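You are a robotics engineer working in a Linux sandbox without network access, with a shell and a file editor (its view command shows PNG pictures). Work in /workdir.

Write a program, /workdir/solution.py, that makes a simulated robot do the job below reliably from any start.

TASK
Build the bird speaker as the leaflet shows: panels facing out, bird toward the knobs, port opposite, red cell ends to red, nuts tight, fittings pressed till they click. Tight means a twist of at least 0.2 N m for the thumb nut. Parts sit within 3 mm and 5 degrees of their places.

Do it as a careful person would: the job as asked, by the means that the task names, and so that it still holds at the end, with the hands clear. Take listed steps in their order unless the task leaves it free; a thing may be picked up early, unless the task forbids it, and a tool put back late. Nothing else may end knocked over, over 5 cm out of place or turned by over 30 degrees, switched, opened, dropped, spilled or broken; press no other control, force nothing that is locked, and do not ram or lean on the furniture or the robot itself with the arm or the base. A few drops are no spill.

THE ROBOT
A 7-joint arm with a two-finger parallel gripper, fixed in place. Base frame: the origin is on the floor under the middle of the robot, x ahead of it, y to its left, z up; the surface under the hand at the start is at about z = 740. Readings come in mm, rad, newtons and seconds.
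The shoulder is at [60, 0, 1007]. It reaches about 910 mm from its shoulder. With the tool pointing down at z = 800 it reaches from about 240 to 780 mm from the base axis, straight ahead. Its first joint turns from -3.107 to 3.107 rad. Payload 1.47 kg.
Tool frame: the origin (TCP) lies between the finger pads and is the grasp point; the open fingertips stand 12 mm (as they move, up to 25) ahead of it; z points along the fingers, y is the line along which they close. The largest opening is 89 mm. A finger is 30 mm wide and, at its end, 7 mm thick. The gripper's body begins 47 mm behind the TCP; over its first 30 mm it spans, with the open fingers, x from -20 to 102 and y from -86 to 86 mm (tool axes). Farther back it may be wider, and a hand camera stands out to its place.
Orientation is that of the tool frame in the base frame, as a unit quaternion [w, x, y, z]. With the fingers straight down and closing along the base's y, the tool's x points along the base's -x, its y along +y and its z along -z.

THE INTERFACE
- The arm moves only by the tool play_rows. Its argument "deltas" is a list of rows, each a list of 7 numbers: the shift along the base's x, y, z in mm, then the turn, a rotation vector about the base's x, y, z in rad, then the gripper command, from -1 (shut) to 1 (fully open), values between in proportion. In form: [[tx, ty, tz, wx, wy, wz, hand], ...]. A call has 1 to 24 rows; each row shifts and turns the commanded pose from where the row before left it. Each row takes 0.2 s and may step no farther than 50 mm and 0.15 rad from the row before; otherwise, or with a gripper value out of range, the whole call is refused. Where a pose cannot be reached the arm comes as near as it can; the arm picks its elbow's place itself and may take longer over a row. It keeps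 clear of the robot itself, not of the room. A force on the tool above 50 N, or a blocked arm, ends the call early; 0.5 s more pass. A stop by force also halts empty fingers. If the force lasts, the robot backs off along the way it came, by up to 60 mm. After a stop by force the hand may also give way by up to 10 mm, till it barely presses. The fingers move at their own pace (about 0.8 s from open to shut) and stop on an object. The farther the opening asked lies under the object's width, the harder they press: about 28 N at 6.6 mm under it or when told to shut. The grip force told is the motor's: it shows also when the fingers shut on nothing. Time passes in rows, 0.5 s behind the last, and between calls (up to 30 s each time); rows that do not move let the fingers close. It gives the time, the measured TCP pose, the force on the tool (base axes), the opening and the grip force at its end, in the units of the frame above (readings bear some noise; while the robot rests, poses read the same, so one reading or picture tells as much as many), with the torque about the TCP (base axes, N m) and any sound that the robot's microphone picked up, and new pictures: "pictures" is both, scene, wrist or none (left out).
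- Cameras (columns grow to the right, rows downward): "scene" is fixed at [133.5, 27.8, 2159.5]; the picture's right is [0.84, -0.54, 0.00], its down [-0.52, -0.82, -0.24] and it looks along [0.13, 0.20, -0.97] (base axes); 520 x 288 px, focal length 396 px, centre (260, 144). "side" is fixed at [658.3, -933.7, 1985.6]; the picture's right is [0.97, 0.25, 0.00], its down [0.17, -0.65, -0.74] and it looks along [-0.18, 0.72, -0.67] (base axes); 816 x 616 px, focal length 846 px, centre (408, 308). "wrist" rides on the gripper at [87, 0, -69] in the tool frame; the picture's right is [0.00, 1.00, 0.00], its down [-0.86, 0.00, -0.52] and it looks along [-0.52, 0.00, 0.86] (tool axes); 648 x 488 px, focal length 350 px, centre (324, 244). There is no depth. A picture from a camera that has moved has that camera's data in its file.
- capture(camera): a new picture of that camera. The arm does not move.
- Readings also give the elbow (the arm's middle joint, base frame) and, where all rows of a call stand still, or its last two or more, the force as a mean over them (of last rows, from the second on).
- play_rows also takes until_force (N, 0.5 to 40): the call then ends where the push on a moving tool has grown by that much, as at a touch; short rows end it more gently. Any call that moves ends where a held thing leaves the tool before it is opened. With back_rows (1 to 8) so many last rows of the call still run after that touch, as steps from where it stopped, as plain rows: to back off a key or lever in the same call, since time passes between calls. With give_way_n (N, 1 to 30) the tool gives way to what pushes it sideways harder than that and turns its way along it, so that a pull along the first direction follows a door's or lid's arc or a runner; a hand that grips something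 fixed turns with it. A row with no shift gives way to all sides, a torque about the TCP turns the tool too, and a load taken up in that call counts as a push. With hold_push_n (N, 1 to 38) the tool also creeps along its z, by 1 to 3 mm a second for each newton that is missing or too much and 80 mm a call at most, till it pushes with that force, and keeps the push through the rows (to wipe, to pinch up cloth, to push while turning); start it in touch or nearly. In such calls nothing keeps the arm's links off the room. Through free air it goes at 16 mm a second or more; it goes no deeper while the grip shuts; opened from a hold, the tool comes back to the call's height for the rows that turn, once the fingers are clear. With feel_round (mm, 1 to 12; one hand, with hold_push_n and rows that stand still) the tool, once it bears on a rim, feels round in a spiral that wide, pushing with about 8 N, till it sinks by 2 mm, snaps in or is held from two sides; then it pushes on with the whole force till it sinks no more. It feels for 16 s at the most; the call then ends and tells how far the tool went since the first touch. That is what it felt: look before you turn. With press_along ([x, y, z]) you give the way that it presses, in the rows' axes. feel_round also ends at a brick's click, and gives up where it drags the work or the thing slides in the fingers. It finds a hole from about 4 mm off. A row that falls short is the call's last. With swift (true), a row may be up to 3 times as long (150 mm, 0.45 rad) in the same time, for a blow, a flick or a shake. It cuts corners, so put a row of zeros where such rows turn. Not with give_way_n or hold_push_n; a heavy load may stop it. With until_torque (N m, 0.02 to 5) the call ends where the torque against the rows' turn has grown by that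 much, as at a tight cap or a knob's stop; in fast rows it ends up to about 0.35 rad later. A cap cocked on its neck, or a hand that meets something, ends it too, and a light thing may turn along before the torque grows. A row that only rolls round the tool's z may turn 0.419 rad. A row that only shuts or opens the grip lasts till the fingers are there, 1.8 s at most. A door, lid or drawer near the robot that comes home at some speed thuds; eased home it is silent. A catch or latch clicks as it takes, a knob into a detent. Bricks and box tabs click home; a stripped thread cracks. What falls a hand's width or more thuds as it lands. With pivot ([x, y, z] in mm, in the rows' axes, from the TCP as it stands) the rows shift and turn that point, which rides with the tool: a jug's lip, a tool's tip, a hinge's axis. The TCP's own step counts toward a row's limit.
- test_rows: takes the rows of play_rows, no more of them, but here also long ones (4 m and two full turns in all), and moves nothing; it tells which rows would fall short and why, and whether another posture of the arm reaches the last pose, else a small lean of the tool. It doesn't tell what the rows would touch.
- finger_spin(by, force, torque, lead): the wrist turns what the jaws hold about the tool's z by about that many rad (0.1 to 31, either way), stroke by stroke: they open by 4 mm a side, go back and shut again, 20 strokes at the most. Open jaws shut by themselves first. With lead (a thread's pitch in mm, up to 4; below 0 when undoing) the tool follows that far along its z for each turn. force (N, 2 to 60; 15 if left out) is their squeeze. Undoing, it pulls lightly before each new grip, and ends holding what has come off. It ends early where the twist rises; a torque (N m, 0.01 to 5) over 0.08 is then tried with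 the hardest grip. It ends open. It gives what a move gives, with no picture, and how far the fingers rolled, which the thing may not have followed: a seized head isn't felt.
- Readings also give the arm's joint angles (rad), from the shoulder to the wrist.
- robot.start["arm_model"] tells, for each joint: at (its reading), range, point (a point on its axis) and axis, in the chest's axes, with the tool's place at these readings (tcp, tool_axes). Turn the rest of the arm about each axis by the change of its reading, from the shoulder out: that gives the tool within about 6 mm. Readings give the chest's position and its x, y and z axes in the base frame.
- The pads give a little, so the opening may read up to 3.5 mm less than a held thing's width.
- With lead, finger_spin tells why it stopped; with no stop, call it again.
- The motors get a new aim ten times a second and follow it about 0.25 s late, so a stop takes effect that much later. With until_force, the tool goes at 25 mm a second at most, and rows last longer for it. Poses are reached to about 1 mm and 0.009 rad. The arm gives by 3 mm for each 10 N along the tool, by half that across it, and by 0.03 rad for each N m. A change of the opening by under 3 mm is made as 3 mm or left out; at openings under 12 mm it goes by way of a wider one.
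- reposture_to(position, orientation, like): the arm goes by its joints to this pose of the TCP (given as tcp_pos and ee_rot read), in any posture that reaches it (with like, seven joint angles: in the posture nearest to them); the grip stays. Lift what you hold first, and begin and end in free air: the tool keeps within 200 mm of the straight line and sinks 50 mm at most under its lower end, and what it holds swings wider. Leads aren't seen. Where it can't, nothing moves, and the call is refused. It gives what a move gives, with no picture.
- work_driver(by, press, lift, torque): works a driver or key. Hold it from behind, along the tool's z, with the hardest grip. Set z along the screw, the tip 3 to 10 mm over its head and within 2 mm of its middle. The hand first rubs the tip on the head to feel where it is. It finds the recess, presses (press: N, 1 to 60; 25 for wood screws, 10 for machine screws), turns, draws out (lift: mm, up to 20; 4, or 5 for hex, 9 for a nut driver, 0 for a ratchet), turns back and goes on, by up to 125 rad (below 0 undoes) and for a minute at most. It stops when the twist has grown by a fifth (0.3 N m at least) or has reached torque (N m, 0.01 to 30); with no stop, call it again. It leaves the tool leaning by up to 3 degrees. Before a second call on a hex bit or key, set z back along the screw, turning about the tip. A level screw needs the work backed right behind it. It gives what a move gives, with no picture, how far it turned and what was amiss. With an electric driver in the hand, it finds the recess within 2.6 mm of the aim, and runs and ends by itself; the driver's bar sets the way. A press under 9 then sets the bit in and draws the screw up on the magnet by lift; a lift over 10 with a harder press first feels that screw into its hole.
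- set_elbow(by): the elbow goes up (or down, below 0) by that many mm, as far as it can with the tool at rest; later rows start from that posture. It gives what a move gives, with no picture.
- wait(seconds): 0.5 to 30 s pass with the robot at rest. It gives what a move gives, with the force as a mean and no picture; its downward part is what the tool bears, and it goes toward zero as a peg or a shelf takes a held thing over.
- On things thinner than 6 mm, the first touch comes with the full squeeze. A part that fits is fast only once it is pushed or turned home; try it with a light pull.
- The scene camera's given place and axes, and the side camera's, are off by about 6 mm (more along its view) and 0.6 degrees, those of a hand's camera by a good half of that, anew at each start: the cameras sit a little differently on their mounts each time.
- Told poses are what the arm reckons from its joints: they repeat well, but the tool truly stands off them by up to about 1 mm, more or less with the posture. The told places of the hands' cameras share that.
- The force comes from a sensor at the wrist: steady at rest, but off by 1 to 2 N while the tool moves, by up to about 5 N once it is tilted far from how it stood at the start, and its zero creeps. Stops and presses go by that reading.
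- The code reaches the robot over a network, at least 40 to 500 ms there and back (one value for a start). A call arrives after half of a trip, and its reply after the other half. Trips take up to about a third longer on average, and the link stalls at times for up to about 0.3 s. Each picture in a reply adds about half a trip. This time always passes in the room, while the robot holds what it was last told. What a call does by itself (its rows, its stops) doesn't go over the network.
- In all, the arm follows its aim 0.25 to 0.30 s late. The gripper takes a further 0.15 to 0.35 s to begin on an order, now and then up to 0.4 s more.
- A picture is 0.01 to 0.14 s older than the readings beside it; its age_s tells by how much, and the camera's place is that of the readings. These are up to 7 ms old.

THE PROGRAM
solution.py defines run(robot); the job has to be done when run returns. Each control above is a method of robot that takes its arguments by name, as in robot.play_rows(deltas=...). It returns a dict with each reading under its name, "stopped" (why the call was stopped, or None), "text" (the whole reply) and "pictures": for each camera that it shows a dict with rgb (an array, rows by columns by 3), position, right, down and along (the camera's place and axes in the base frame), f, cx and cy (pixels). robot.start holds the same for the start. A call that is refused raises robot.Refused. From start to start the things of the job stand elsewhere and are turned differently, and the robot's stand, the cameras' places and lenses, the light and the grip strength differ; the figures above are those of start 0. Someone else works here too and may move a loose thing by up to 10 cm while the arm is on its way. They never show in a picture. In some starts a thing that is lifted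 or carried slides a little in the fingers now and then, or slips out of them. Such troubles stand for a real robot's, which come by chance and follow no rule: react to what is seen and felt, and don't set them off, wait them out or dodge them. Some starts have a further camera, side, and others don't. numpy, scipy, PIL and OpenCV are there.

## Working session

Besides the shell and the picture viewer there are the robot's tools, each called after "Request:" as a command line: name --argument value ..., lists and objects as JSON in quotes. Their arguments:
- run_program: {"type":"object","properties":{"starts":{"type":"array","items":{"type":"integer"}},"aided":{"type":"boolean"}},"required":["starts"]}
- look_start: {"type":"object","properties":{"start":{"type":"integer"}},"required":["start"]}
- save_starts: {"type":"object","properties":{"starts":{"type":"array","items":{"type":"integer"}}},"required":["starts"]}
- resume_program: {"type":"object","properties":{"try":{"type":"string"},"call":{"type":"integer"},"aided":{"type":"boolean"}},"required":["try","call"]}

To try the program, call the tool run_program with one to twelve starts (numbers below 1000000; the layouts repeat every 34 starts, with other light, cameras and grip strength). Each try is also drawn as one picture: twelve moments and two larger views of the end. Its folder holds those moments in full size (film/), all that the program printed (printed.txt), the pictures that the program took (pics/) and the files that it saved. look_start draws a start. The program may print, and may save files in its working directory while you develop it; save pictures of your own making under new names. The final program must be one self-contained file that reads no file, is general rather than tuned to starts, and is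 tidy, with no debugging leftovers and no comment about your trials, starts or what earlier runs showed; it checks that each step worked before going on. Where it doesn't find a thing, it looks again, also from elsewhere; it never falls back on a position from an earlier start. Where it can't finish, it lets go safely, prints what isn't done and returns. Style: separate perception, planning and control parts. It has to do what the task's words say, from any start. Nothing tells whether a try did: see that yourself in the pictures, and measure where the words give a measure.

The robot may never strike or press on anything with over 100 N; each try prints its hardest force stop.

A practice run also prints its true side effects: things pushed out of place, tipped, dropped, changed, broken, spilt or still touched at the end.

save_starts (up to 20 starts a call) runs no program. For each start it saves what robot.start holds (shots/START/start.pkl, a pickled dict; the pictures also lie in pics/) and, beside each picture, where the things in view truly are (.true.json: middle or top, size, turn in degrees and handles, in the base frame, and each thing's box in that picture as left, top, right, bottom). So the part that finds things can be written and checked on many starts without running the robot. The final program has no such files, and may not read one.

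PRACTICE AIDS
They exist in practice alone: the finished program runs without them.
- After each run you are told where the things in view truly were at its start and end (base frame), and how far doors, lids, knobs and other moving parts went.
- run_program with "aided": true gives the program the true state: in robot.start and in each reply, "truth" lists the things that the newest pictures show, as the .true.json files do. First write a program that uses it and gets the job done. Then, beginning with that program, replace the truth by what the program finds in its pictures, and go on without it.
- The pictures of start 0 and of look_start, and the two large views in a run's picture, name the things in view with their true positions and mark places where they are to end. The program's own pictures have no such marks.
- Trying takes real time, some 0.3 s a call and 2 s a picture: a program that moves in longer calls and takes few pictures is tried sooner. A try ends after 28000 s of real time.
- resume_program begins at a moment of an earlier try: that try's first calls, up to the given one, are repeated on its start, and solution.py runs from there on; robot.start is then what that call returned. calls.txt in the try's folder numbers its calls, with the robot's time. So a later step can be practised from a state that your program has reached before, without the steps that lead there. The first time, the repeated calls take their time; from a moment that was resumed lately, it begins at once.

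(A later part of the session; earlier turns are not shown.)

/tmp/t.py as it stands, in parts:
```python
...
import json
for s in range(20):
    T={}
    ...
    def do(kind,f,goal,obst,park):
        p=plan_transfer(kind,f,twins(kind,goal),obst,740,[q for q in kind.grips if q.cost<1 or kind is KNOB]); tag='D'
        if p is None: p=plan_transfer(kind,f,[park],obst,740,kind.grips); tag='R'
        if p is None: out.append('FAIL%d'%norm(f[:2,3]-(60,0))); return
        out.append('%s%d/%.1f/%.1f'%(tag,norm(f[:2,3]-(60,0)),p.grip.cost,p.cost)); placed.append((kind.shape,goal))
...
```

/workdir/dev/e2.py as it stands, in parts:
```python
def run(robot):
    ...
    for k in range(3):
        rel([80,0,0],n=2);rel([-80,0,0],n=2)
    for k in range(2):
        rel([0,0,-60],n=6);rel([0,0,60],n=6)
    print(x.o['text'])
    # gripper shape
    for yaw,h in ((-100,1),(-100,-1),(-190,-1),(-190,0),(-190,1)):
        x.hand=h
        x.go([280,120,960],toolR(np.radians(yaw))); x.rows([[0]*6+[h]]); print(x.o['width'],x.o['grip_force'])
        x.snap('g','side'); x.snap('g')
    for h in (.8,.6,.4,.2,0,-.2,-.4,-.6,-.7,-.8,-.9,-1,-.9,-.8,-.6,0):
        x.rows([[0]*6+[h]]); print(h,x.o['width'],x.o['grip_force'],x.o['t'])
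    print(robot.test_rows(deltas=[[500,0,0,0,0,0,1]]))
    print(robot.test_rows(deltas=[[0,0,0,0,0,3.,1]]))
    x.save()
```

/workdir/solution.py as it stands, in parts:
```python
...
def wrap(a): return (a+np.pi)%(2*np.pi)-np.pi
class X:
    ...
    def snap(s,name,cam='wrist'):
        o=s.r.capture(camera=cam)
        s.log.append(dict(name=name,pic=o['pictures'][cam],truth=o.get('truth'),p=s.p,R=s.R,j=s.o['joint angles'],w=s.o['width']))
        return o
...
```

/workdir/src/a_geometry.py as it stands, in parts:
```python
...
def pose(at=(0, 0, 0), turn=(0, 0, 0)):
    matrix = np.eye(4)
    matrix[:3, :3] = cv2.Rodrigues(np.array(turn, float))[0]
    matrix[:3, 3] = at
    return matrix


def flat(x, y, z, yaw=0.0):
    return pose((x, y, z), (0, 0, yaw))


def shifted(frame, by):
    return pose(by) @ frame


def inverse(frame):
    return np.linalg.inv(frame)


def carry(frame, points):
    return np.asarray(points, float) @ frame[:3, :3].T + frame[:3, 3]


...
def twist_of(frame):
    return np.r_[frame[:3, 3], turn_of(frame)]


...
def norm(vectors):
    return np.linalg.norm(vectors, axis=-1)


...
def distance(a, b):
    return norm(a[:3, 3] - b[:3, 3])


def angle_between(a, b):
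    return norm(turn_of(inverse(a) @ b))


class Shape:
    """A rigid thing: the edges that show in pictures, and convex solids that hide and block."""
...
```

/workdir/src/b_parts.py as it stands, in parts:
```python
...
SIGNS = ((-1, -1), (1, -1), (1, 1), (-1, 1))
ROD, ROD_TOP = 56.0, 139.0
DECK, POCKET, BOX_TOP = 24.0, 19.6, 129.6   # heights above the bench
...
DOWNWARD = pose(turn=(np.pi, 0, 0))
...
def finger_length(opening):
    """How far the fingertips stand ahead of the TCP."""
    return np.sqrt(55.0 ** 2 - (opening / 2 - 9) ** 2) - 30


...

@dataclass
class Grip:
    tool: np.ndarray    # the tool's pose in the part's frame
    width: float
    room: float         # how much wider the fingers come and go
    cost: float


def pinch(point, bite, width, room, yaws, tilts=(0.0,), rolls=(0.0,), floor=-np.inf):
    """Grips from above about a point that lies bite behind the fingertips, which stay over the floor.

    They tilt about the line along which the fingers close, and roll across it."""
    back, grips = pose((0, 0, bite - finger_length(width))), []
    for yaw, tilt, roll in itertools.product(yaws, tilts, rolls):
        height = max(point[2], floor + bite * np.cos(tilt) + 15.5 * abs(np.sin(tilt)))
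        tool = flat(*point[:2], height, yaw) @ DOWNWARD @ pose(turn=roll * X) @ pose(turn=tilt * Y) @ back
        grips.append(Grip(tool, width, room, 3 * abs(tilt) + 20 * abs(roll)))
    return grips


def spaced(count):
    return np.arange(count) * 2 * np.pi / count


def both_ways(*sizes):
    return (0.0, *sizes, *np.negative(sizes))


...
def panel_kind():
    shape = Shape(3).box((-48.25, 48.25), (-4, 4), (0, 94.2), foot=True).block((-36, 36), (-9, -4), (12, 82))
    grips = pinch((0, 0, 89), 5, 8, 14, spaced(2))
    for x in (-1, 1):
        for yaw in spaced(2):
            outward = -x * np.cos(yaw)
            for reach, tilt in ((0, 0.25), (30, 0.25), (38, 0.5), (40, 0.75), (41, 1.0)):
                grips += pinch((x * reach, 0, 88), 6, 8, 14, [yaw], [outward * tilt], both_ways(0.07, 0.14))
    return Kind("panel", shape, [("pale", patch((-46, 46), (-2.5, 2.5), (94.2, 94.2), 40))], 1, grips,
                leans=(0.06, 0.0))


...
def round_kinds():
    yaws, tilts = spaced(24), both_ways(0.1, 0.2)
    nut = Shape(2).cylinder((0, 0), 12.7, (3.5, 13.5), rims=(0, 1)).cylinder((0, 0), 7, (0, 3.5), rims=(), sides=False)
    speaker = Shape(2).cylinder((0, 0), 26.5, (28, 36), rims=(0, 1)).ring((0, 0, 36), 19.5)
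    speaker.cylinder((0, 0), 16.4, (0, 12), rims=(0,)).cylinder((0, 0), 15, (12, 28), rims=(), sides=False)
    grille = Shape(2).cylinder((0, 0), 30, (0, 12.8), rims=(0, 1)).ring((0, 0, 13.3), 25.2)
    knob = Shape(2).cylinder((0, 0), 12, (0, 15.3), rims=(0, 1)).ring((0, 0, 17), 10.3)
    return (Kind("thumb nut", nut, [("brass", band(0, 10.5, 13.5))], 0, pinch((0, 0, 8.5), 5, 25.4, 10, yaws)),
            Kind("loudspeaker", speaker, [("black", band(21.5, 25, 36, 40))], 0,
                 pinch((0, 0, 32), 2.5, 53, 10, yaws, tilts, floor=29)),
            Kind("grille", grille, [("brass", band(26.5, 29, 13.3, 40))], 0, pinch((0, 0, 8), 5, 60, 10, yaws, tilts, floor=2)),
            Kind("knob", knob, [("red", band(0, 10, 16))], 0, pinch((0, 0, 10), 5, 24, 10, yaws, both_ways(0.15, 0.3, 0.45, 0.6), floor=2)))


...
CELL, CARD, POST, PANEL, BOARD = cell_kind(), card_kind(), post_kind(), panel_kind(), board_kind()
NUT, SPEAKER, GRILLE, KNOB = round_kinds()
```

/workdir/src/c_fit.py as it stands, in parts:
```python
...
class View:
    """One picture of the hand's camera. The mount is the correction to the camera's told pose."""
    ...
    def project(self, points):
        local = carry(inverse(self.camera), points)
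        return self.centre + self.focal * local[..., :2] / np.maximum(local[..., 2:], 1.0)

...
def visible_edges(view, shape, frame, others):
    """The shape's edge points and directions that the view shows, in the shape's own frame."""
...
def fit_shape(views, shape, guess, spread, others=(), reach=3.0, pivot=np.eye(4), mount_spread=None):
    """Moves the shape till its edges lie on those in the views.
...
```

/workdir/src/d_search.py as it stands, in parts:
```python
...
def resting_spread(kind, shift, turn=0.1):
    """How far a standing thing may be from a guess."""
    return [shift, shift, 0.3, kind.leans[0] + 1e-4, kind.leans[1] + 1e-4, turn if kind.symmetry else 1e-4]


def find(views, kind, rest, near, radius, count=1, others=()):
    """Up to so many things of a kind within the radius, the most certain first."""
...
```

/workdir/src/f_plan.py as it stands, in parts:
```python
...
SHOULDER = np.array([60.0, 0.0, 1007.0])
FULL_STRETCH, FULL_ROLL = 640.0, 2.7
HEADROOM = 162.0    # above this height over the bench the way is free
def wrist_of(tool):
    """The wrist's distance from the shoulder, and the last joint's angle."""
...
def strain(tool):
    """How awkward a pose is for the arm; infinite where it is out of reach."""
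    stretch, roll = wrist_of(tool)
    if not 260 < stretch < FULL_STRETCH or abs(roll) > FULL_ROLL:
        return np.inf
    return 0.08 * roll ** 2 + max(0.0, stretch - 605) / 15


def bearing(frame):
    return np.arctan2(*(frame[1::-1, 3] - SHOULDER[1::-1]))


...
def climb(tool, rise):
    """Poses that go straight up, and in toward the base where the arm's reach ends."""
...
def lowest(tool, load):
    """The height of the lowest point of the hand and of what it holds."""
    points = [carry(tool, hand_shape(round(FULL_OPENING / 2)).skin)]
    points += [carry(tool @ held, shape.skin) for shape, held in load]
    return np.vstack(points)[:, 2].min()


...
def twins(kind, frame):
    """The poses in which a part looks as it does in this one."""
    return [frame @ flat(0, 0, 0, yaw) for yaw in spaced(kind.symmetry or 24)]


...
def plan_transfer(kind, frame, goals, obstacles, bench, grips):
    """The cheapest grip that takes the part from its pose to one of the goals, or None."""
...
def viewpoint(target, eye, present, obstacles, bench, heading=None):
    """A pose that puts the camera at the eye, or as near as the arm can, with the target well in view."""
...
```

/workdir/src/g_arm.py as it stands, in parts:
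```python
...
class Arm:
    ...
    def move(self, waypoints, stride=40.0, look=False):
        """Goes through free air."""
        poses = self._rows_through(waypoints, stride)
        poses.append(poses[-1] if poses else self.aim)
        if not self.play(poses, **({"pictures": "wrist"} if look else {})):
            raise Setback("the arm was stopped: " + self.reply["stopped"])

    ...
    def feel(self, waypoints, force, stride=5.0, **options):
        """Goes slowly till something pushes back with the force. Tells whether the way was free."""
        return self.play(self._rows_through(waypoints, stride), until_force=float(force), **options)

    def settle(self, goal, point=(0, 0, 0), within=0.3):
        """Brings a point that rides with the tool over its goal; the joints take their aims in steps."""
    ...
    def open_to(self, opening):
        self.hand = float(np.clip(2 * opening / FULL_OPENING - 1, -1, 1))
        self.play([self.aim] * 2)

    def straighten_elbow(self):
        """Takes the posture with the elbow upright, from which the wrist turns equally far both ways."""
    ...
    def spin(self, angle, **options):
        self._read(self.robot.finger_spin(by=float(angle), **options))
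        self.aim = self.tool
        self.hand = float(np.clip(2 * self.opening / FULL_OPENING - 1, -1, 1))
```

```bash
cd /workdir; cat > /tmp/t2.py <<'E'
exec(open('/workdir/dev/core.py').read())
for (x,y,yaw) in ((241,682,-44),(291,662,-46),(162,666,-51)):
    f=flat(x,y,746,np.radians(yaw))@pose((-120,87,0))
    for tilt in (.5,.75,.9,1.0,1.15,1.3,1.45):
        out=[]
        for roll in (0,.07,.14):
            G=[g for yw in spaced(2) for g in pinch((42,0,87),6,8,14,[yw],[tilt,-tilt],[roll,-roll])]
            g=min(G,key=lambda g:wrist_of(f@g.tool)[0]); out.append(np.round([wrist_of(f@g.tool)[0],wrist_of(shifted(f@g.tool,(0,0,25)))[0]]))
        print(tilt,out,(f@g.tool)[:3,2])
E
python3 /tmp/t2.py
```

```text
0.5 [array([691., 693.]), array([677., 679.]), array([663., 665.])] [-0.26   0.421 -0.869]
0.75 [array([672., 673.]), array([660., 661.]), array([649., 650.])] [-0.419  0.547 -0.725]
0.9 [array([664., 665.]), array([655., 655.]), array([645., 645.])] [-0.503  0.607 -0.616]
1.0 [array([661., 661.]), array([652., 652.]), array([644., 643.])] [-0.553  0.639 -0.535]
1.15 [array([658., 657.]), array([651., 650.]), array([645., 643.])] [-0.617  0.675 -0.404]
1.3 [array([658., 656.]), array([654., 651.]), array([650., 647.])] [-0.667  0.696 -0.265]
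1.45 [array([662., 658.]), array([660., 656.]), array([658., 654.])] [-0.702  0.702 -0.119]
0.5 [array([690., 692.]), array([675., 677.]), array([661., 663.])] [-0.245  0.43  -0.869]
0.75 [array([673., 674.]), array([660., 662.]), array([649., 650.])] [-0.4    0.561 -0.725]
0.9 [array([666., 666.]), array([655., 656.]), array([646., 646.])] [-0.482  0.624 -0.616]
1.0 [array([663., 662.]), array([654., 653.]), array([645., 645.])] [-0.53   0.658 -0.535]
1.15 [array([660., 659.]), array([654., 652.]), array([647., 645.])] [-0.593  0.696 -0.404]
1.3 [array([661., 658.]), array([657., 654.]), array([652., 650.])] [-0.642  0.719 -0.265]
1.45 [array([665., 661.]), array([663., 659.]), array([661., 657.])] [-0.678  0.726 -0.119]
0.5 [array([641., 643.]), array([629., 631.]), array([617., 618.])] [-0.207  0.45  -0.869]
0.75 [array([614., 615.]), array([604., 605.]), array([594., 595.])] [-0.35   0.594 -0.725]
0.9 [array([603., 603.]), array([594., 594.]), array([586., 586.])] [-0.426  0.663 -0.616]
1.0 [array([597., 596.]), array([590., 589.]), array([583., 582.])] [-0.471  0.701 -0.535]
1.15 [array([591., 589.]), array([586., 584.]), array([581., 579.])] [-0.53   0.745 -0.404]
1.3 [array([590., 586.]), array([586., 583.]), array([583., 579.])] [-0.577  0.772 -0.265]
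1.45 [array([592., 588.]), array([590., 586.]), array([589., 584.])] [-0.612  0.782 -0.119]
```

```bash
cd /workdir; python3 - <<'E'
s=open('src/b_parts.py').read()
old=s[s.index("def pinch("):s.index("def spaced")]
new='''def pinch(point, bite, width, room, yaws, tilts=(0.0,), rolls=(0.0,), floor=-np.inf, aside=0.0):
    """Grips from above about a point that lies bite behind the fingertips, which stay over the floor.

    They tilt about the line along which the fingers close, and roll across it. With aside
    the point lies that far from the pads' middle, toward their lower corner."""
    grips = []
    for yaw, tilt, roll in itertools.product(yaws, tilts, rolls):
        height = max(point[2], floor + bite * np.cos(tilt) + (15.5 - aside) * abs(np.sin(tilt)))
        back = pose((aside * np.sign(tilt), 0, bite - finger_length(width)))
        tool = flat(*point[:2], height, yaw) @ DOWNWARD @ pose(turn=roll * X) @ pose(turn=tilt * Y) @ back
        grips.append(Grip(tool, width, room, 3 * abs(tilt) + 20 * abs(roll)))
    return grips


'''
s=s.replace(old,new)
s=s.replace("pinch((0, 0, 32), 2.5, 53, 10, yaws, tilts, floor=29))","pinch((0, 0, 32), 2.5, 53, 10, yaws, both_ways(0.15, 0.3, 0.45, 0.6), floor=29, aside=8))")
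s=s.replace("pinch((0, 0, 8), 5, 60, 10, yaws, tilts, floor=2)),","pinch((0, 0, 8), 5, 60, 10, yaws, tilts, floor=2)),")
s=s.replace("yaws, tilts = spaced(24), both_ways(0.1, 0.2)","yaws, tilts = spaced(24), both_ways(0.15, 0.3, 0.45)")
s=s.replace("[outward * tilt], both_ways(0.07, 0.14))","[outward * tilt], both_ways(0.07, 0.14, 0.21))")
s=s.replace("pinch((0, 0, 8.5), 5, 25.4, 10, yaws)","pinch((0, 0, 9.5), 4.5, 25.4, 8, yaws)")
s+='''

@dataclass
class Step:
    name: str
    kind: Kind
    seat: np.ndarray    # the part's pose in the plinth's frame
    mouth: float        # how far above the seat it meets what guides it
    face: str = ""


def leaflet_steps():
    corners = [(a * ROD, b * ROD) for a, b in SIGNS]

    def panel(face, yaw):
        return Step(face + " panel", PANEL, flat(0, 0, 0, yaw) @ flat(0, -ROD, DECK), 95.6, face)

    return [*(Step("cell", CELL, flat(0, y, 34.6), 16.0) for y in (30, -1)),
            Step("amplifier card", CARD, flat(0, -32, 24.3), 7.7),
            *(Step("post", POST, flat(*corner, POCKET, yaw), ROD_TOP - POCKET) for corner, yaw in zip(corners, spaced(4))),
            panel("port", np.pi), panel("bird", 0), panel("rosette", np.pi / 2), panel("rosette", -np.pi / 2),
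            Step("top board", BOARD, flat(0, 0, BOX_TOP - 10), ROD_TOP - BOX_TOP + 10),
            *(Step("thumb nut", NUT, flat(*corner, BOX_TOP), ROD_TOP - BOX_TOP) for corner in corners),
            Step("loudspeaker", SPEAKER, flat(0, 0, BOX_TOP - 28), 28.0),
            Step("grille", GRILLE, flat(0, 0, BOX_TOP), 8.0),
            *(Step("knob", KNOB, flat(x, -100, 25.8), 11.8) for x in (-40, 40))]
'''
open('src/b_parts.py','w').write(s)
s=open('src/f_plan.py').read()
s=s.replace("FULL_STRETCH, FULL_ROLL = 640.0, 2.7","FULL_STRETCH, FULL_ROLL = 641.0, 2.93")
s=s.replace("return 0.08 * roll ** 2 + max(0.0, stretch - 605) / 15","return 0.08 * roll ** 2 + 5 * max(0.0, abs(roll) - 2.5) + max(0.0, stretch - 605) / 15")
open('src/f_plan.py','w').write(s)
s=open('/tmp/t.py').read()
s=s.replace("kind is KNOB","kind.symmetry==0").replace("range(20)","(1,2,6,7,18)")
open('/tmp/t.py','w').write(s)
E
python3 /tmp/t.py; python3 - <<'E'
exec(open('/workdir/dev/core.py').read())
for g in pinch((0,0,32),2.5,53,10,[0],(.45,-.45),floor=29,aside=8):
    print(carry(g.tool,[(15.5,0,finger_length(53)),(-15.5,0,finger_length(53))]))
E
```

```text
1 D494/0.0/0.1 D587/0.0/0.1 D591/0.0/0.3 D637/0.0/0.0 D593/0.0/0.4 D677/0.0/0.4 D659/0.0/0.4 D736/0.8/2.0 D441/0.4/2.5 FAIL441 D568/0.0/1.5 13
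2 D600/0.0/0.0 D633/0.0/0.0 D670/0.8/2.2 D711/0.8/0.8 R707/0.8/1.0 R772/1.5/2.5 R782/2.9/5.5 R842/6.5/9.2 D619/0.4/2.6 D619/0.4/2.3 D746/0.9/2.6 8
6 D547/0.0/0.2 D645/0.0/0.3 D666/0.0/0.1 D719/0.8/3.5 D653/0.0/0.4 D722/0.8/1.5 D727/0.8/2.5 R790/2.2/3.4 D630/0.4/5.0 D630/0.4/3.1 D759/1.4/3.1 7
7 D593/0.0/0.3 D649/0.8/0.9 D685/0.8/1.6 D697/0.8/0.8 D702/0.8/0.9 R764/1.5/2.4 R779/3.7/6.1 R835/6.5/9.2 D673/0.4/2.0 D673/0.4/2.5 D787/1.4/3.5 5
18 D571/0.0/0.3 D610/0.0/0.4 D698/0.8/0.9 D730/0.8/0.9 D674/0.0/0.2 D749/0.8/3.3 R745/1.5/1.8 R814/2.2/4.2 D568/0.4/3.0 FAIL568 D688/0.0/2.1 10
[[22.248  0.    42.484]
 [-5.666 -0.    29.   ]]
[[  5.666  -0.     29.   ]
 [-22.248   0.     42.484]]
```

```bash
cd /workdir; python3 - <<'E'
s=open('src/f_plan.py').read()
s=s.replace("if not 260 < stretch","if not 180 < stretch")
open('src/f_plan.py','w').write(s)
s=open('src/b_parts.py').read()
s=s.replace("pinch((0, 0, 10), 5, 24, 10, yaws, both_ways(0.15, 0.3, 0.45, 0.6), floor=2)))","pinch((0, 0, 14), 5, 24, 10, yaws, both_ways(0.08, 0.16, 0.3))))")
open('src/b_parts.py','w').write(s)
E
python3 /tmp/t.py; ls runs/003_start1/pics | grep side.png; cat /tmp/a.py | head -30
```

```text
1 D494/0.0/0.1 D587/0.0/0.1 D591/0.0/0.3 D637/0.0/0.0 D593/0.0/0.4 D677/0.0/0.4 D659/0.0/0.4 D736/0.8/2.0 D441/0.5/1.3 D441/0.5/1.5 D568/0.0/1.5 7
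2 D600/0.0/0.0 D633/0.0/0.0 D670/0.8/2.2 D711/0.8/0.8 R707/0.8/1.0 R772/1.5/2.5 R782/2.9/5.5 R842/6.5/9.2 D619/0.5/1.6 D619/0.5/1.8 D746/0.9/2.6 5
6 D547/0.0/0.2 D645/0.0/0.3 D666/0.0/0.1 D719/0.8/3.5 D653/0.0/0.4 D722/0.8/1.5 D727/0.8/2.5 R790/2.2/3.4 D630/0.0/2.3 D630/0.2/1.5 D759/1.4/3.1 6
7 D593/0.0/0.3 D649/0.8/0.9 D685/0.8/1.6 D697/0.8/0.8 D702/0.8/0.9 R764/1.5/2.4 R779/3.7/6.1 R835/6.5/9.2 D673/0.5/1.2 D673/0.5/2.1 D787/1.4/3.5 4
18 D571/0.0/0.3 D610/0.0/0.4 D698/0.8/0.9 D730/0.8/0.9 D674/0.0/0.2 D749/0.8/3.3 R745/1.5/1.8 R814/2.2/4.2 D568/0.2/1.5 D568/0.0/2.6 D688/0.0/2.1 7
000_side.png
047_side.png
052_side.png
057_side.png
061_side.png
066_side.png
exec(open('/workdir/dev/core.py').read())
def tip_z(w): return np.sqrt(55**2-(w/2-9)**2)-30
def grip(w):
    s=Shape(3); t=tip_z(w)
    def B(x,y,z): s.rectangle(x,y,z[0]).rectangle(x,y,z[1]); [s.line((*c,z[0]),(*c,z[1])) for c in itertools.product(x,y)]
    for k in (-1,1):
        B((-15.5,15.5),sorted((k*(w/2),k*(w/2+7))),(t-15,t))
        B((-16,16),sorted((k*(w/2),k*(w/2+13.5))),(t-40,t-15))
        B((-17,17),sorted((k*(w/2),k*(w/2+24))),(t-52,t-40))
        B((-17,17),sorted((k*(w/2),k*(w/2+42))),(t-75,t-52))
    B((-22,22),(-52,52),(-77,-47)); B((-29,29),(-52,52),(-105,-77)); B((-38,38),(-52,52),(-150,-105)); B((-52,-25),(-18,18),(-130,-85)); B((70,106),(-15,15),(-100,-58))
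    return s
L=load('003_start1'); ims=[]
for e in L:
    if e['name']=='g' and e['pic']['f']>400:
        v=View(e['pic'],None,0,np.eye(4)); T=np.eye(4); T[:3,:3]=e['R']; T[:3,3]=e['p']
        im=cv2.resize(v.rgb,None,fx=2.5,fy=2.5,interpolation=cv2.INTER_CUBIC)
        uv=(v.project(carry(T,grip(e['w']).points))+.5)*2.5
        for u,w in uv: im[int(w):int(w)+2,int(u):int(u)+2]=(0,255,0)
        ims.append(im[550:1050,700:1420])
M=pickle.load(open('dev/mounts2.pkl','rb'))
sys.path.insert(0,'dev'); import rect
L=load('004_start11'); V=views(L,'over',M[1][0]); pl=M[1][1]
a=rect.ortho({'rgb':V[0].rgb},pl[:3,3],np.radians(-45),740,(-260,260),(-200,330),1.8,20,projf=V[0].project)
save([ims[0],ims[2],ims[4],a],'v/m1.png',1700)
```

```bash
cd /workdir; cat > src/e_scene.py <<'E'


# =============================================================================
# Perception: what is known of the bench
# =============================================================================


@dataclass(eq=False)
class Thing:
    kind: Kind
    frame: np.ndarray
    face: str = ""


class Scene:
    """The plinth with all that is built on it, the leaflet and the loose parts."""

    def __init__(self):
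        self.bench = 740.0
        self.plinth = None
        self.leaflet = None
        self.loose = []
        self.built = []
        self.assembly = PLINTH.shape

    def build(self, step):
        self.built.append(step)
        self.assembly = Shape().add(self.assembly, np.eye(4)).add(step.kind.shape, step.seat)

    def obstacles(self, without=None):
        things = [thing for thing in (self.leaflet, *self.loose) if thing and thing is not without]
        plinth = [(self.assembly, self.plinth.frame)] if self.plinth and without is not self.plinth else []
        return plinth + [(thing.kind.shape, thing.frame) for thing in things]

    def rest(self, kind):
        return flat(0, 0, self.bench + kind.stands)

    def calibrate(self, views):
        """Finds how the camera sits on its mount, and the bench's height, from views round the plinth."""
        for reach in (7, 3, 2):
            start = shifted(self.plinth.frame, (self.bench - self.plinth.frame[2, 3]) * Z)
            fit = fit_shape(views, PLINTH.shape, start, [8, 8, 0.5, 1e-4, 1e-4, 0.05], reach=reach,
                            mount_spread=[4, 4, 4, 0.015, 0.015, 0.015])
            self.plinth.frame = fit.frame
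        self.bench = fit.frame[2, 3]
        return min(fit_shape([view], PLINTH.shape, fit.frame, [1e-4] * 6, reach=1).support for view in views)

    def add_found(self, views, kind, count, near, radius):
        for _, fit in find(views, kind, self.rest(kind), near, radius, count, self.obstacles()):
            if count and all(distance(fit.frame, thing.frame) > 0.8 * kind.radius
                             for thing in self.loose if thing.kind is kind):
                self.loose.append(Thing(kind, fit.frame))
                count -= 1

    def refit(self, thing, views, load=(), shift=3.0):
        shape = self.assembly if thing is self.plinth else thing.kind.shape
        others = [*self.obstacles(without=thing), *load]
        others = [other for other in others if distance(other[1], thing.frame) < 300]
        guesses = [thing.frame @ flat(0, 0, 0, yaw) for yaw in spaced(thing.kind.guises)]
        fits = [fit_shape(views, shape, guess, resting_spread(thing.kind, shift, 0.04), others, reach=1.5 * shift)
                for guess in guesses]
        return max(fits, key=lambda fit: fit.support)


def fit_held(view, kind, held, grip):
    """Where a part lies in the hand: it can only shift and turn between the pads."""
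    pads = inverse(held) @ pose((0, 0, finger_length(grip.width) - 5))
    fit = fit_shape([view], kind.shape, view.tool @ held, [0.7, 0.3, 0.3, 0.004, 0.01, 0.004], reach=3, pivot=pads)
    return Fit(inverse(view.tool) @ fit.frame, fit.support, fit.count)
E
cat > src/h_job.py <<'E'


# =============================================================================
# Control: the job
# =============================================================================


class Builder:
    def __init__(self, robot):
        self.arm = Arm(robot)
        self.scene = Scene()
        self.part = self.grip = self.held = None

    @property
    def load(self):
        return [(self.part.kind.shape, self.held)] if self.part else []

    def travel(self, goal, look=False):
        """Goes up into free air, across, and down to the goal."""
        arm, ceiling = self.arm, self.scene.bench + HEADROOM
        if norm((goal - arm.aim)[:2, 3]) < 10 and angle_between(goal, arm.aim) < 0.1:
            return arm.move([goal], look=look)
        up = climb(arm.aim, ceiling - lowest(arm.aim, self.load))
        down = climb(goal, ceiling - lowest(goal, self.load))
        arm.move([*up, *down[::-1], goal], look=look)

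    def look_at(self, target, eye, heading=None):
        tool = viewpoint(target, eye, self.arm.tool, self.scene.obstacles(), self.scene.bench, heading)
        self.travel(tool, look=True)
        return self.arm.view

    def overlook(self, direction, radius, height):
        spoke = np.array([np.cos(direction), np.sin(direction), 0])
        foot = SHOULDER * (1, 1, 0) + self.scene.bench * Z
        return self.look_at(foot + radius * spoke, foot + (radius - 70) * spoke + height * Z, heading=direction)

    def survey(self):
        arm, scene = self.arm, self.scene
        arm.move(climb(arm.aim, 1090 - arm.aim[2, 3]))
        arm.move([flat(340, 290, 1100, 0.8) @ DOWNWARD])
        arm.straighten_elbow()
        views = [self.overlook(0.85, 570, 520)]
        found = find(views, PLINTH, scene.rest(PLINTH), (400, 400), 400)
        scene.plinth = Thing(PLINTH, found[0][1].frame)
        centre, middle = scene.plinth.frame[:3, 3], bearing(scene.plinth.frame)
        radius = norm(centre[:2] - SHOULDER[:2])
        views += [self.overlook(middle + side * 0.4, radius + 70, 400) for side in (-1, 1)]
        scene.leaflet = Thing(LEAFLET, find(views, LEAFLET, scene.rest(LEAFLET), centre, 400)[0][1].frame)
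        around = []
        for turn, height, pitch in ((2.2, 200, 0), (0.8, 270, 0.35), (-0.8, 210, -0.2), (-2.2, 270, 0.2)):
            tool = flat(*centre[:2], scene.bench + height, middle + turn) @ DOWNWARD
            self.travel(tool @ pose((0, 0, height - 40), pitch * Y) @ pose((0, 0, 40 - height)), look=True)
            around.append(arm.view)
        note("calibration", scene.calibrate(around + views[:1]), twist_of(arm.mount), scene.bench)
        scene.leaflet.frame = scene.refit(scene.leaflet, views).frame
        for kind, count in ((BOARD, 1), (PANEL, 4), (POST, 4), (CELL, 2), (CARD, 1), (SPEAKER, 1), (GRILLE, 1), (NUT, 4), (KNOB, 2)):
            scene.add_found(views, kind, count, centre, 520)
        show("survey", views, scene.obstacles(), False)

    def take(self, part, goals, grips):
        arm, scene = self.arm, self.scene
        for attempt in range(3):
            plan = plan_transfer(part.kind, part.frame, goals, scene.obstacles(without=part), scene.bench, grips)
            if plan is None:
                return None
            grip = plan.grip
            tool = part.frame @ grip.tool
            top = carry(part.frame, part.kind.shape.skin)[:, 2].max()
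            arm.hand = 2 * (grip.width + grip.room) / FULL_OPENING - 1
            self.travel(climb(tool, top + 25 - lowest(tool, []))[-1], look=True)
            fit = scene.refit(part, [arm.view])
            note("spot", fit.support, twist_of(inverse(part.frame) @ fit.frame), plan.cost)
            show("spot", [arm.view], [(part.kind.shape, fit.frame)])
            same = distance(fit.frame, part.frame) < 6 and angle_between(fit.frame, part.frame) < 0.15
            part.frame = fit.frame
            if same:
                break
        tool = part.frame @ grip.tool
        arm.settle(shifted(tool, (top + 3 - lowest(tool, [])) * Z), within=0.6)
        free = arm.feel([tool], 6)
        arm.settle(tool, within=0.5)
        arm.open_to(0)
        note("grip", free, arm.opening, arm.reply["grip_force"], arm.force, twist_of(inverse(tool) @ arm.tool))
        scene.loose.remove(part)
        self.part, self.grip, self.held = part, grip, inverse(grip.tool)
        error = twist_of(inverse(tool) @ arm.tool)
        self.held = pose((-error[0], 0, -error[2]), (0, -error[4], 0)) @ self.held
        free = arm.feel([shifted(tool, 15 * Z)], 25)
        note("lift", free, arm.opening, arm.force)
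        return plan

    def sight(self):
        arm, scene = self.arm, self.scene
        fit = fit_held(arm.view, self.part.kind, self.held, self.grip)
        load = [(self.part.kind.shape, arm.tool @ fit.frame)]
        base = scene.refit(scene.plinth, [arm.view], load)
        note("held", fit.support, twist_of(fit.frame @ self.grip.tool), "plinth", base.support,
             twist_of(inverse(scene.plinth.frame) @ base.frame)[[0, 1, 2, 5]])
        self.held, scene.plinth.frame = fit.frame, base.frame
        show("sight", [arm.view], [*load, (scene.assembly, base.frame)], False)

    def put(self, step, seat):
        arm, scene = self.arm, self.scene

        def above(height):
            return shifted(scene.plinth.frame @ seat, height * Z) @ inverse(self.held)

        def left():
            return (arm.tool @ self.held)[2, 3] - (scene.plinth.frame @ seat)[2, 3]

        self.travel(climb(above(0), scene.bench + HEADROOM - lowest(above(0), self.load))[-1], look=True)
        self.sight()
        self.travel(above(step.mouth + 4), look=True)
        self.sight()
        foot = carry(self.held, (0, 0, 0))
        arm.settle(above(step.mouth + 2), foot)
        note("settled", carry(arm.tool, foot) - carry(above(step.mouth + 2), foot))
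        clicks = arm.clicks
        for force in (6, 10, 10, 10) if step.kind in (CELL, CARD, SPEAKER, GRILLE, KNOB) else (6, 6):
            free = arm.feel([above(-4)], force)
            note("down", force, free, left(), arm.force, arm.reply["moment"], arm.clicks - clicks, arm.reply["text"][:200] if arm.clicks > clicks else "")
        arm.open_to(self.grip.width + self.grip.room)
        part = self.part
        self.part = None
        if step.kind is NUT:
            arm.move([above(left() + 1)])
            for _ in range(4):
                arm.spin(31, force=15, torque=0.3, lead=1.0)
                note("spin", left(), arm.reply["text"][:400])
        arm.move(climb(arm.aim, 45), look=True)
        part.frame = scene.plinth.frame @ seat
        fit = fit_shape([arm.view], step.kind.shape, part.frame, [1, 1, 3, 0.02, 0.02, 0.02], scene.obstacles())
        note("seated", fit.support, twist_of(inverse(part.frame) @ fit.frame))
        show("seated", [arm.view], [(step.kind.shape, fit.frame), (scene.assembly, scene.plinth.frame)], False)
        scene.build(step)

    def do(self, step):
        scene = self.scene
        parts = sorted((thing for thing in scene.loose if thing.kind is step.kind),
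                       key=lambda thing: norm(thing.frame[:2, 3] - SHOULDER[:2]))
        plan = self.take(parts[0], twins(step.kind, scene.plinth.frame @ step.seat), step.kind.grips)
        self.put(step, inverse(scene.plinth.frame) @ plan.goal)

    def run(self):
        if not self.scene.plinth:
            self.survey()
        for step in leaflet_steps()[len(self.scene.built):]:
            checkpoint(self, step)
            self.do(step)


def run(robot):
    Builder(robot).run()
E
cat > dev/wrap.py <<'E'


# ---- development harness ----
import pickle, base64, traceback
np.set_printoptions(suppress=True, linewidth=250, precision=2)
_log = open("log.txt", "w"); _n = [0]; _k = [0]
_KINDS = {k.name: k for k in (PLINTH, LEAFLET, CELL, CARD, POST, PANEL, BOARD, NUT, SPEAKER, GRILLE, KNOB)}
def _fmt(a):
    if isinstance(a, (float, np.floating)): return "%.2f" % a
    if isinstance(a, np.ndarray) and a.shape == (6,): return "[%.1f %.1f %.1f | %.0f %.0f %.0f]" % (*a[:3], *(1000 * a[3:]))
    return str(a).replace("\n", " ")
def note(*a): print(_n[0], *map(_fmt, a), file=_log, flush=True)
def show(name, views, items, crop=True):
    for view in views:
        s = 2
        im = cv2.resize(view.rgb, None, fx=s, fy=s, interpolation=cv2.INTER_CUBIC)
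        for shape, frame in items:
            P, T = visible_edges(view, shape, frame, [o for o in items if o[1] is not frame])
            for u, v in (view.project(carry(frame, P)) + .5) * s - .5: im[int(round(v)):int(round(v)) + 2, int(round(u)):int(round(u)) + 2] = (0, 255, 0)
        _k[0] += 1
        cv2.imwrite("o_%04d_%03d_%s.jpg" % (view.call, _k[0], name), im[..., ::-1], [1, 85])
_vi = View.__init__
def _vinit(self, picture, opening, mount): _vi(self, picture, opening, mount); self.rgb = picture["rgb"]; self.call = _n[0]
View.__init__ = _vinit
class _P(pickle.Pickler):
    def persistent_id(self, o): return o.name if isinstance(o, Kind) else None
    def reducer_override(self, o):
        if type(o).__name__ in ("Thing", "Step", "Grip"): return (list, ([type(o).__name__, dict(o.__dict__)],))
        return NotImplemented
def _state(b):
    th = lambda t: t and dict(t.__dict__, kind=t.kind.name)
    s = b.scene
    return dict(call=_n[0], mount=b.arm.mount, offsets=b.arm.offsets, hand=b.arm.hand, aim=b.arm.aim, bench=s.bench, plinth=th(s.plinth), leaflet=th(s.leaflet),
                loose=[th(t) for t in s.loose], built=len(s.built), extra={k: v for k, v in s.__dict__.items() if k in ("slots", "spots")})
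_states = []
def checkpoint(b, step):
    _states.append(_state(b)); pickle.dump(_states, open("states.pkl", "wb"))
    note("=====", len(b.scene.built), step.name, "t", b.arm.reply["t"])
    if len(b.scene.built) >= STOP: raise SystemExit
def _restore(b, st):
    th = lambda d: d and Thing(**dict(d, kind=_KINDS[d["kind"]]))
    s = b.scene; _n[0] = st["call"]
    b.arm.mount[:] = st["mount"]; b.arm.offsets = list(st["offsets"]); b.arm.hand = st["hand"]; b.arm.aim = st["aim"]
    s.bench = st["bench"]; s.plinth = th(st["plinth"]); s.leaflet = th(st["leaflet"]); s.loose = [th(d) for d in st["loose"]]; s.__dict__.update(st["extra"])
    for step in leaflet_steps()[:st["built"]]: s.build(step)
class _Robot:
    def __init__(self, robot): self._r = robot; self.start = robot.start; self.Refused = robot.Refused; self.calls = open("replies.txt", "w"); self.pics = {}
    def __getattr__(self, name):
        def call(**k):
            _n[0] += 1
            o = getattr(self._r, name)(**k)
            p = (o.get("pictures") or {}).get("wrist")
            if p: self.pics[_n[0]] = o["width"]; pickle.dump(self.pics, open("widths.pkl", "wb"))
            rows = k.pop("deltas", None)
            print(_n[0], name, k, "" if rows is None else "%d rows %s hand %.2f" % (len(rows), np.sum(rows, 0)[:6], rows[-1][6]), "->", o["text"].replace("\n", " | ")[:900],
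                  *([[(t["name"][:9], *t["centre"], t["yaw"], t["tilt"]) for t in o["truth"]]] if o.get("truth") else []), file=self.calls, flush=True)
            return o
        return call
def run(robot):
    if STATE and not robot.start.get("pictures"): robot.start["pictures"] = robot.capture(camera="wrist")["pictures"]
    b = Builder(_Robot(robot))
    if STATE: _restore(b, pickle.loads(base64.b64decode(STATE)))
    try: b.run()
    except SystemExit: pass
    except Exception: note(traceback.format_exc()); print(traceback.format_exc()[-600:])
    print("built", len(b.scene.built))
E
cat > dev/build.py <<'E'
import sys,glob,pickle,base64,argparse
a=argparse.ArgumentParser(); a.add_argument('--run'); a.add_argument('--step',type=int); a.add_argument('--stop',type=int,default=99); a.add_argument('--extra'); a=a.parse_args()
s=''.join(open(f).read() for f in sorted(glob.glob('/workdir/src/[a-y]_*.py')))+open('/workdir/dev/wrap.py').read()
st=''
if a.run:
    S=[x for x in pickle.load(open(glob.glob(f'/workdir/runs/{a.run}*/states.pkl')[0],'rb')) if x['built']==a.step][0]
    st=base64.b64encode(pickle.dumps(S)).decode(); print('resume at call',S['call'])
s+=f'\nSTATE={st!r}\nSTOP={a.stop}\n'
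if a.extra: s+=open(a.extra).read()
open('/workdir/solution.py','w').write(s); compile(s,'s','exec')
E
python3 dev/build.py --stop 7
```

```text
(no output)
```

Request:
run_program --starts '[0]' --aided true

```text
start 0: the program ran to its end; ended at 356 s after 181 calls; force stops 0; side effects: none; picture: runs/007_start0/film.png
truly, at the start (base frame, mm): speaker plinth middle [351.0, 387.0, 809.0], turned 163.0 degrees; corner post middle [12.0, 581.0, 796.0], turned -45.0 degrees; corner post middle [91.0, 584.0, 796.0], turned -154.0 degrees; corner post middle [152.0, 522.0, 796.0], turned 104.0 degrees; corner post middle [140.0, 454.0, 796.0], turned -45.0 degrees; bird panel middle [104.0, 631.0, 793.0], turned -45.0 degrees; port panel middle [193.0, 550.0, 793.0], turned -45.0 degrees; rosette panel middle [167.0, 695.0, 793.0], turned -45.0 degrees; rosette panel middle [252.0, 610.0, 793.0], turned -45.0 degrees; top board middle [599.0, 236.0, 761.0], turned -52.0 degrees; small loudspeaker middle [700.0, 169.0, 764.0], turned -52.0 degrees; brass grille middle [643.0, 122.0, 752.0], turned -52.0 degrees; amplifier card middle [484.0, 200.0, 771.0], turned -52.0 degrees; battery cell middle [548.0, 144.0, 755.0], turned -52.0 degrees; wooden knob middle [594.0, 75.0, 754.0], turned -52.0 degrees; battery cell middle [521.0, 123.0, 755.0], turned -52.0 degrees
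truly, at the end (base frame, mm): speaker plinth middle [351.0, 387.0, 809.0], turned 163.0 degrees; corner post middle [315.0, 402.0, 831.0], turned 74.0 degrees; corner post middle [274.0, 327.0, 814.0], turned -16.0 degrees; corner post middle [414.0, 402.0, 809.0], turned 164.0 degrees; corner post middle [139.0, 449.0, 796.0], turned -43.0 degrees; bird panel middle [97.0, 623.0, 793.0], turned -43.0 degrees; port panel middle [187.0, 543.0, 793.0], turned -43.0 degrees; rosette panel middle [156.0, 685.0, 793.0], turned -43.0 degrees; rosette panel middle [243.0, 603.0, 793.0], turned -43.0 degrees; top board middle [599.0, 236.0, 761.0], turned -51.0 degrees; small loudspeaker middle [699.0, 169.0, 764.0], turned -51.0 degrees; brass grille middle [642.0, 121.0, 752.0], turned -51.0 degrees; amplifier card middle [316.0, 411.0, 776.0], turned 174.0 degrees; battery cell middle [344.0, 365.0, 776.0], turned 163.0 degrees; wooden knob middle [593.0, 74.0, 754.0], turned -51.0 degrees; battery cell middle [335.0, 335.0, 776.0], turned 163.0 degrees
built 7
```

```bash
cd /workdir; cat runs/007*/log.txt
```

```text
10 calibration 0.64 [3.2 3.8 -4.6 | 1 -5 -4] 740.68
10 ===== 0 cell t 31.60
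11 spot 0.75 [0.8 -1.7 -0.1 | 0 -19 -5] 3.43
20 grip True 18.00 27.90 [0.5 0.6 0.4] [-0.1 -0.5 0.2 | 1 -4 -3]
21 lift True 18.00 [0.  0.1 0.1]
23 held 0.67 [-0.3 0.3 -0.2 | 0 5 0] plinth 0.80 [ 0.3   0.01 -0.19 -0.  ]
24 held 0.66 [-0.2 0.5 -0.2 | 0 5 0] plinth 0.74 [-0.58  0.17  0.22 -0.  ]
34 settled [-0.18 -0.63 -0.49]
35 down 6 False 5.81 [ 1.1  1.  -2.8] [-0.01, 0.0, 0.02] 0 
36 down 10 False 2.01 [ 0.  -0.6 -1. ] [-0.01, 0.02, 0.01] 0 
37 down 10 False 1.31 [-0.4 -0.6  0.6] [0.02, 0.2, -0.06] 0 
38 down 10 False 1.41 [-0.1 -0.5  1.2] [0.05, 0.3, 0.05] 0 
40 seated 0.74 [0.6 -0.1 1.7 | 0 1 -1]
40 ===== 1 cell t 91.20
42 spot 0.71 [2.3 -0.7 -0.0 | -0 -11 -0] 4.53
50 grip True 18.00 28.00 [0.  0.2 0.4] [0.4 -0.1 0.7 | 2 -3 -2]
51 lift True 18.00 [0.2 0.1 0.1]
53 held 0.67 [-0.5 0.3 -0.7 | 0 4 1] plinth 0.78 [ 0.16 -0.09 -0.12  0.  ]
54 held 0.64 [-0.5 0.5 -0.8 | 0 4 0] plinth 0.71 [-0.24  0.16  0.01 -0.  ]
56 settled [-0.12 -0.11  0.43]
57 down 6 False 5.52 [ 0.5  0.5 -3.2] [-0.03, 0.01, 0.02] 0 
58 down 10 False 2.92 [-0.3 -0.1 -4.4] [-0.02, -0.04, -0.01] 0 
59 down 10 False 1.72 [-1.1 -0.8 -0.1] [-0.05, 0.06, -0.01] 0 
60 down 10 False 1.72 [-1.2 -0.5  0.4] [-0.05, 0.01, 0.02] 0 
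62 seated 0.77 [0.6 -0.7 2.4 | -0 0 -5]
62 ===== 2 amplifier card t 133.90
64 spot 0.45 [2.2 -0.4 -0.0 | 8 -19 3117] 0.63
65 spot 0.51 [-0.2 0.0 0.0 | -1 -9 3110] 0.46
66 spot 0.52 [-0.2 0.2 0.0 | 6 -2 1] 0.64
73 grip True 1.60 23.80 [ 0.6 -0.2  0.2] [0.4 0.2 0.1 | 5 1 -4]
74 lift True 1.60 [ 0.4 -0.4  0. ]
76 held 0.49 [-0.0 0.1 -0.1 | 1 -1 1] plinth 0.74 [ 0.15 -0.02  0.07  0.  ]
77 held 0.52 [0.0 0.2 -0.1 | 2 -1 1] plinth 0.67 [-0.36  0.03 -0.02 -0.  ]
84 settled [-0.25  0.41  0.04]
85 down 6 False 7.84 [ 0.1 -0.1  0.8] [-0.02, 0.01, 0.01] 0 
86 down 10 False 7.64 [ 0.  -0.3  0.9] [-0.04, -0.01, 0.01] 0 
87 down 10 False 7.54 [ 0.2 -0.6  1. ] [0.03, 0.04, 0.02] 0 
88 down 10 False 7.74 [-0.3 -0.5  1.5] [0.0, 0.03, 0.02] 0 
90 seated 0.27 [-0.1 -0.2 0.3 | 8 -1 -5]
90 ===== 3 post t 181.50
92 spot 0.77 [-0.2 0.5 -0.1 | 6 -6 39] 0.16
99 grip True 25.90 27.70 [ 0.1 -0.7  0.5] [-0.4 0.1 0.4 | -4 1 3]
100 lift True 25.90 [-0.1  0.   0. ]
101 held 0.75 [0.2 0.3 -0.3 | 2 0 -0] plinth 0.61 [0.58 0.26 0.15 0.  ]
102 held 0.78 [0.2 0.5 -0.3 | 4 1 -0] plinth 0.61 [-0.04 -0.22  0.11  0.  ]
103 settled [ 0.19 -0.11 -0.68]
105 down 6 True -1.08 [ 1.2 -2.2  5.5] [-0.14, 0.0, -0.01] 0 
106 down 6 True -1.08 [ 1.7 -2.2  5.1] [0.04, 0.16, 0.02] 0 
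108 seated 0.78 [-0.0 0.3 -1.4 | -6 -5 5]
108 ===== 4 post t 216.20
109 spot 0.44 [2.1 -1.1 0.0 | -2 2 84] 1.33
116 grip True 9.20 27.60 [1.6 1.6 1.2] [0.1 -0.8 -0.7 | 10 -1 5]
117 lift True 8.80 [0.1 0.2 0. ]
118 held 0.19 [-0.2 -0.0 0.7 | -0 0 -0] plinth 0.62 [ 0.54 -0.44 -0.42 -0.  ]
119 held 0.20 [-0.1 0.0 0.7 | -0 0 0] plinth 0.62 [-0.09 -0.09 -0.32  0.  ]
121 settled [ 0.1  -0.22  0.04]
122 down 6 False 27.34 [ 0.1  0.2 -0.1] [-0.03, 0.0, 0.02] 0 
123 down 6 False 21.54 [ 0.3 -0.2  0.1] [0.05, 0.06, 0.0] 0 
125 seated 0.22 [0.1 0.2 0.8 | 13 5 2]
125 ===== 5 post t 249.80
126 spot 0.21 [-1.4 1.5 -0.0 | -3 -6 -1573] 0.36
128 spot 0.57 [-1.5 6.8 -0.0 | 2 -3 -3139] 0.37
130 spot 0.62 [-0.0 -1.4 -0.1 | -6 6 -1563] 0.09
142 grip True 25.90 28.20 [0.1 0.5 0.9] [0.1 -0.4 -0.6 | 7 4 -2]
143 lift True 25.90 [-0.1  0.1 -0.1]
145 held 0.69 [-0.3 0.3 0.6 | -4 -6 0] plinth 0.64 [ 1.05  0.12 -0.16  0.  ]
146 held 0.68 [-0.4 0.5 0.6 | -3 -6 0] plinth 0.63 [-0.08  0.03 -0.07 -0.  ]
152 settled [-0.39 -0.18  0.03]
154 down 6 False 4.43 [ 0.5 -3.2  2. ] [-0.3, -0.04, 0.02] 0 
155 down 6 False 4.43 [ 0.1 -4.1  2.1] [0.15, -0.08, 0.02] 0 
157 seated 0.69 [-0.1 -0.7 2.4 | 20 5 -1]
157 ===== 6 post t 311.00
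158 spot 0.11 [-1.9 0.9 0.0 | 3 -1 -3137] 0.08
159 spot 0.11 [-0.5 2.3 0.0 | 7 4 3137] 0.13
160 spot 0.10 [0.4 -0.1 -0.0 | 0 1 2] 0.08
171 grip True 0.00 20.60 [ 0.1 -0.1  0.2] [0.1 -0.1 0.3 | -0 1 -2]
172 lift True 0.00 [-0.1  0.   0.5]
173 held 0.04 [-0.0 0.0 -0.2 | -0 -1 0] plinth 0.49 [-0.2   0.32  0.22 -0.  ]
174 held 0.05 [-0.0 -0.0 -0.2 | 0 -1 -0] plinth 0.50 [-0.09 -0.02  0.17 -0.  ]
177 settled [0.3  0.15 0.24]
178 down 6 False 42.24 [ 0.  -0.1  1.4] [0.0, 0.05, 0.01] 0 
179 down 6 False 42.24 [-0.3  0.   1.2] [-0.02, 0.01, 0.0] 0 
181 seated 0.24 [-0.1 0.7 0.3 | 3 -3 5]
181 ===== 7 port panel t 355.80
```

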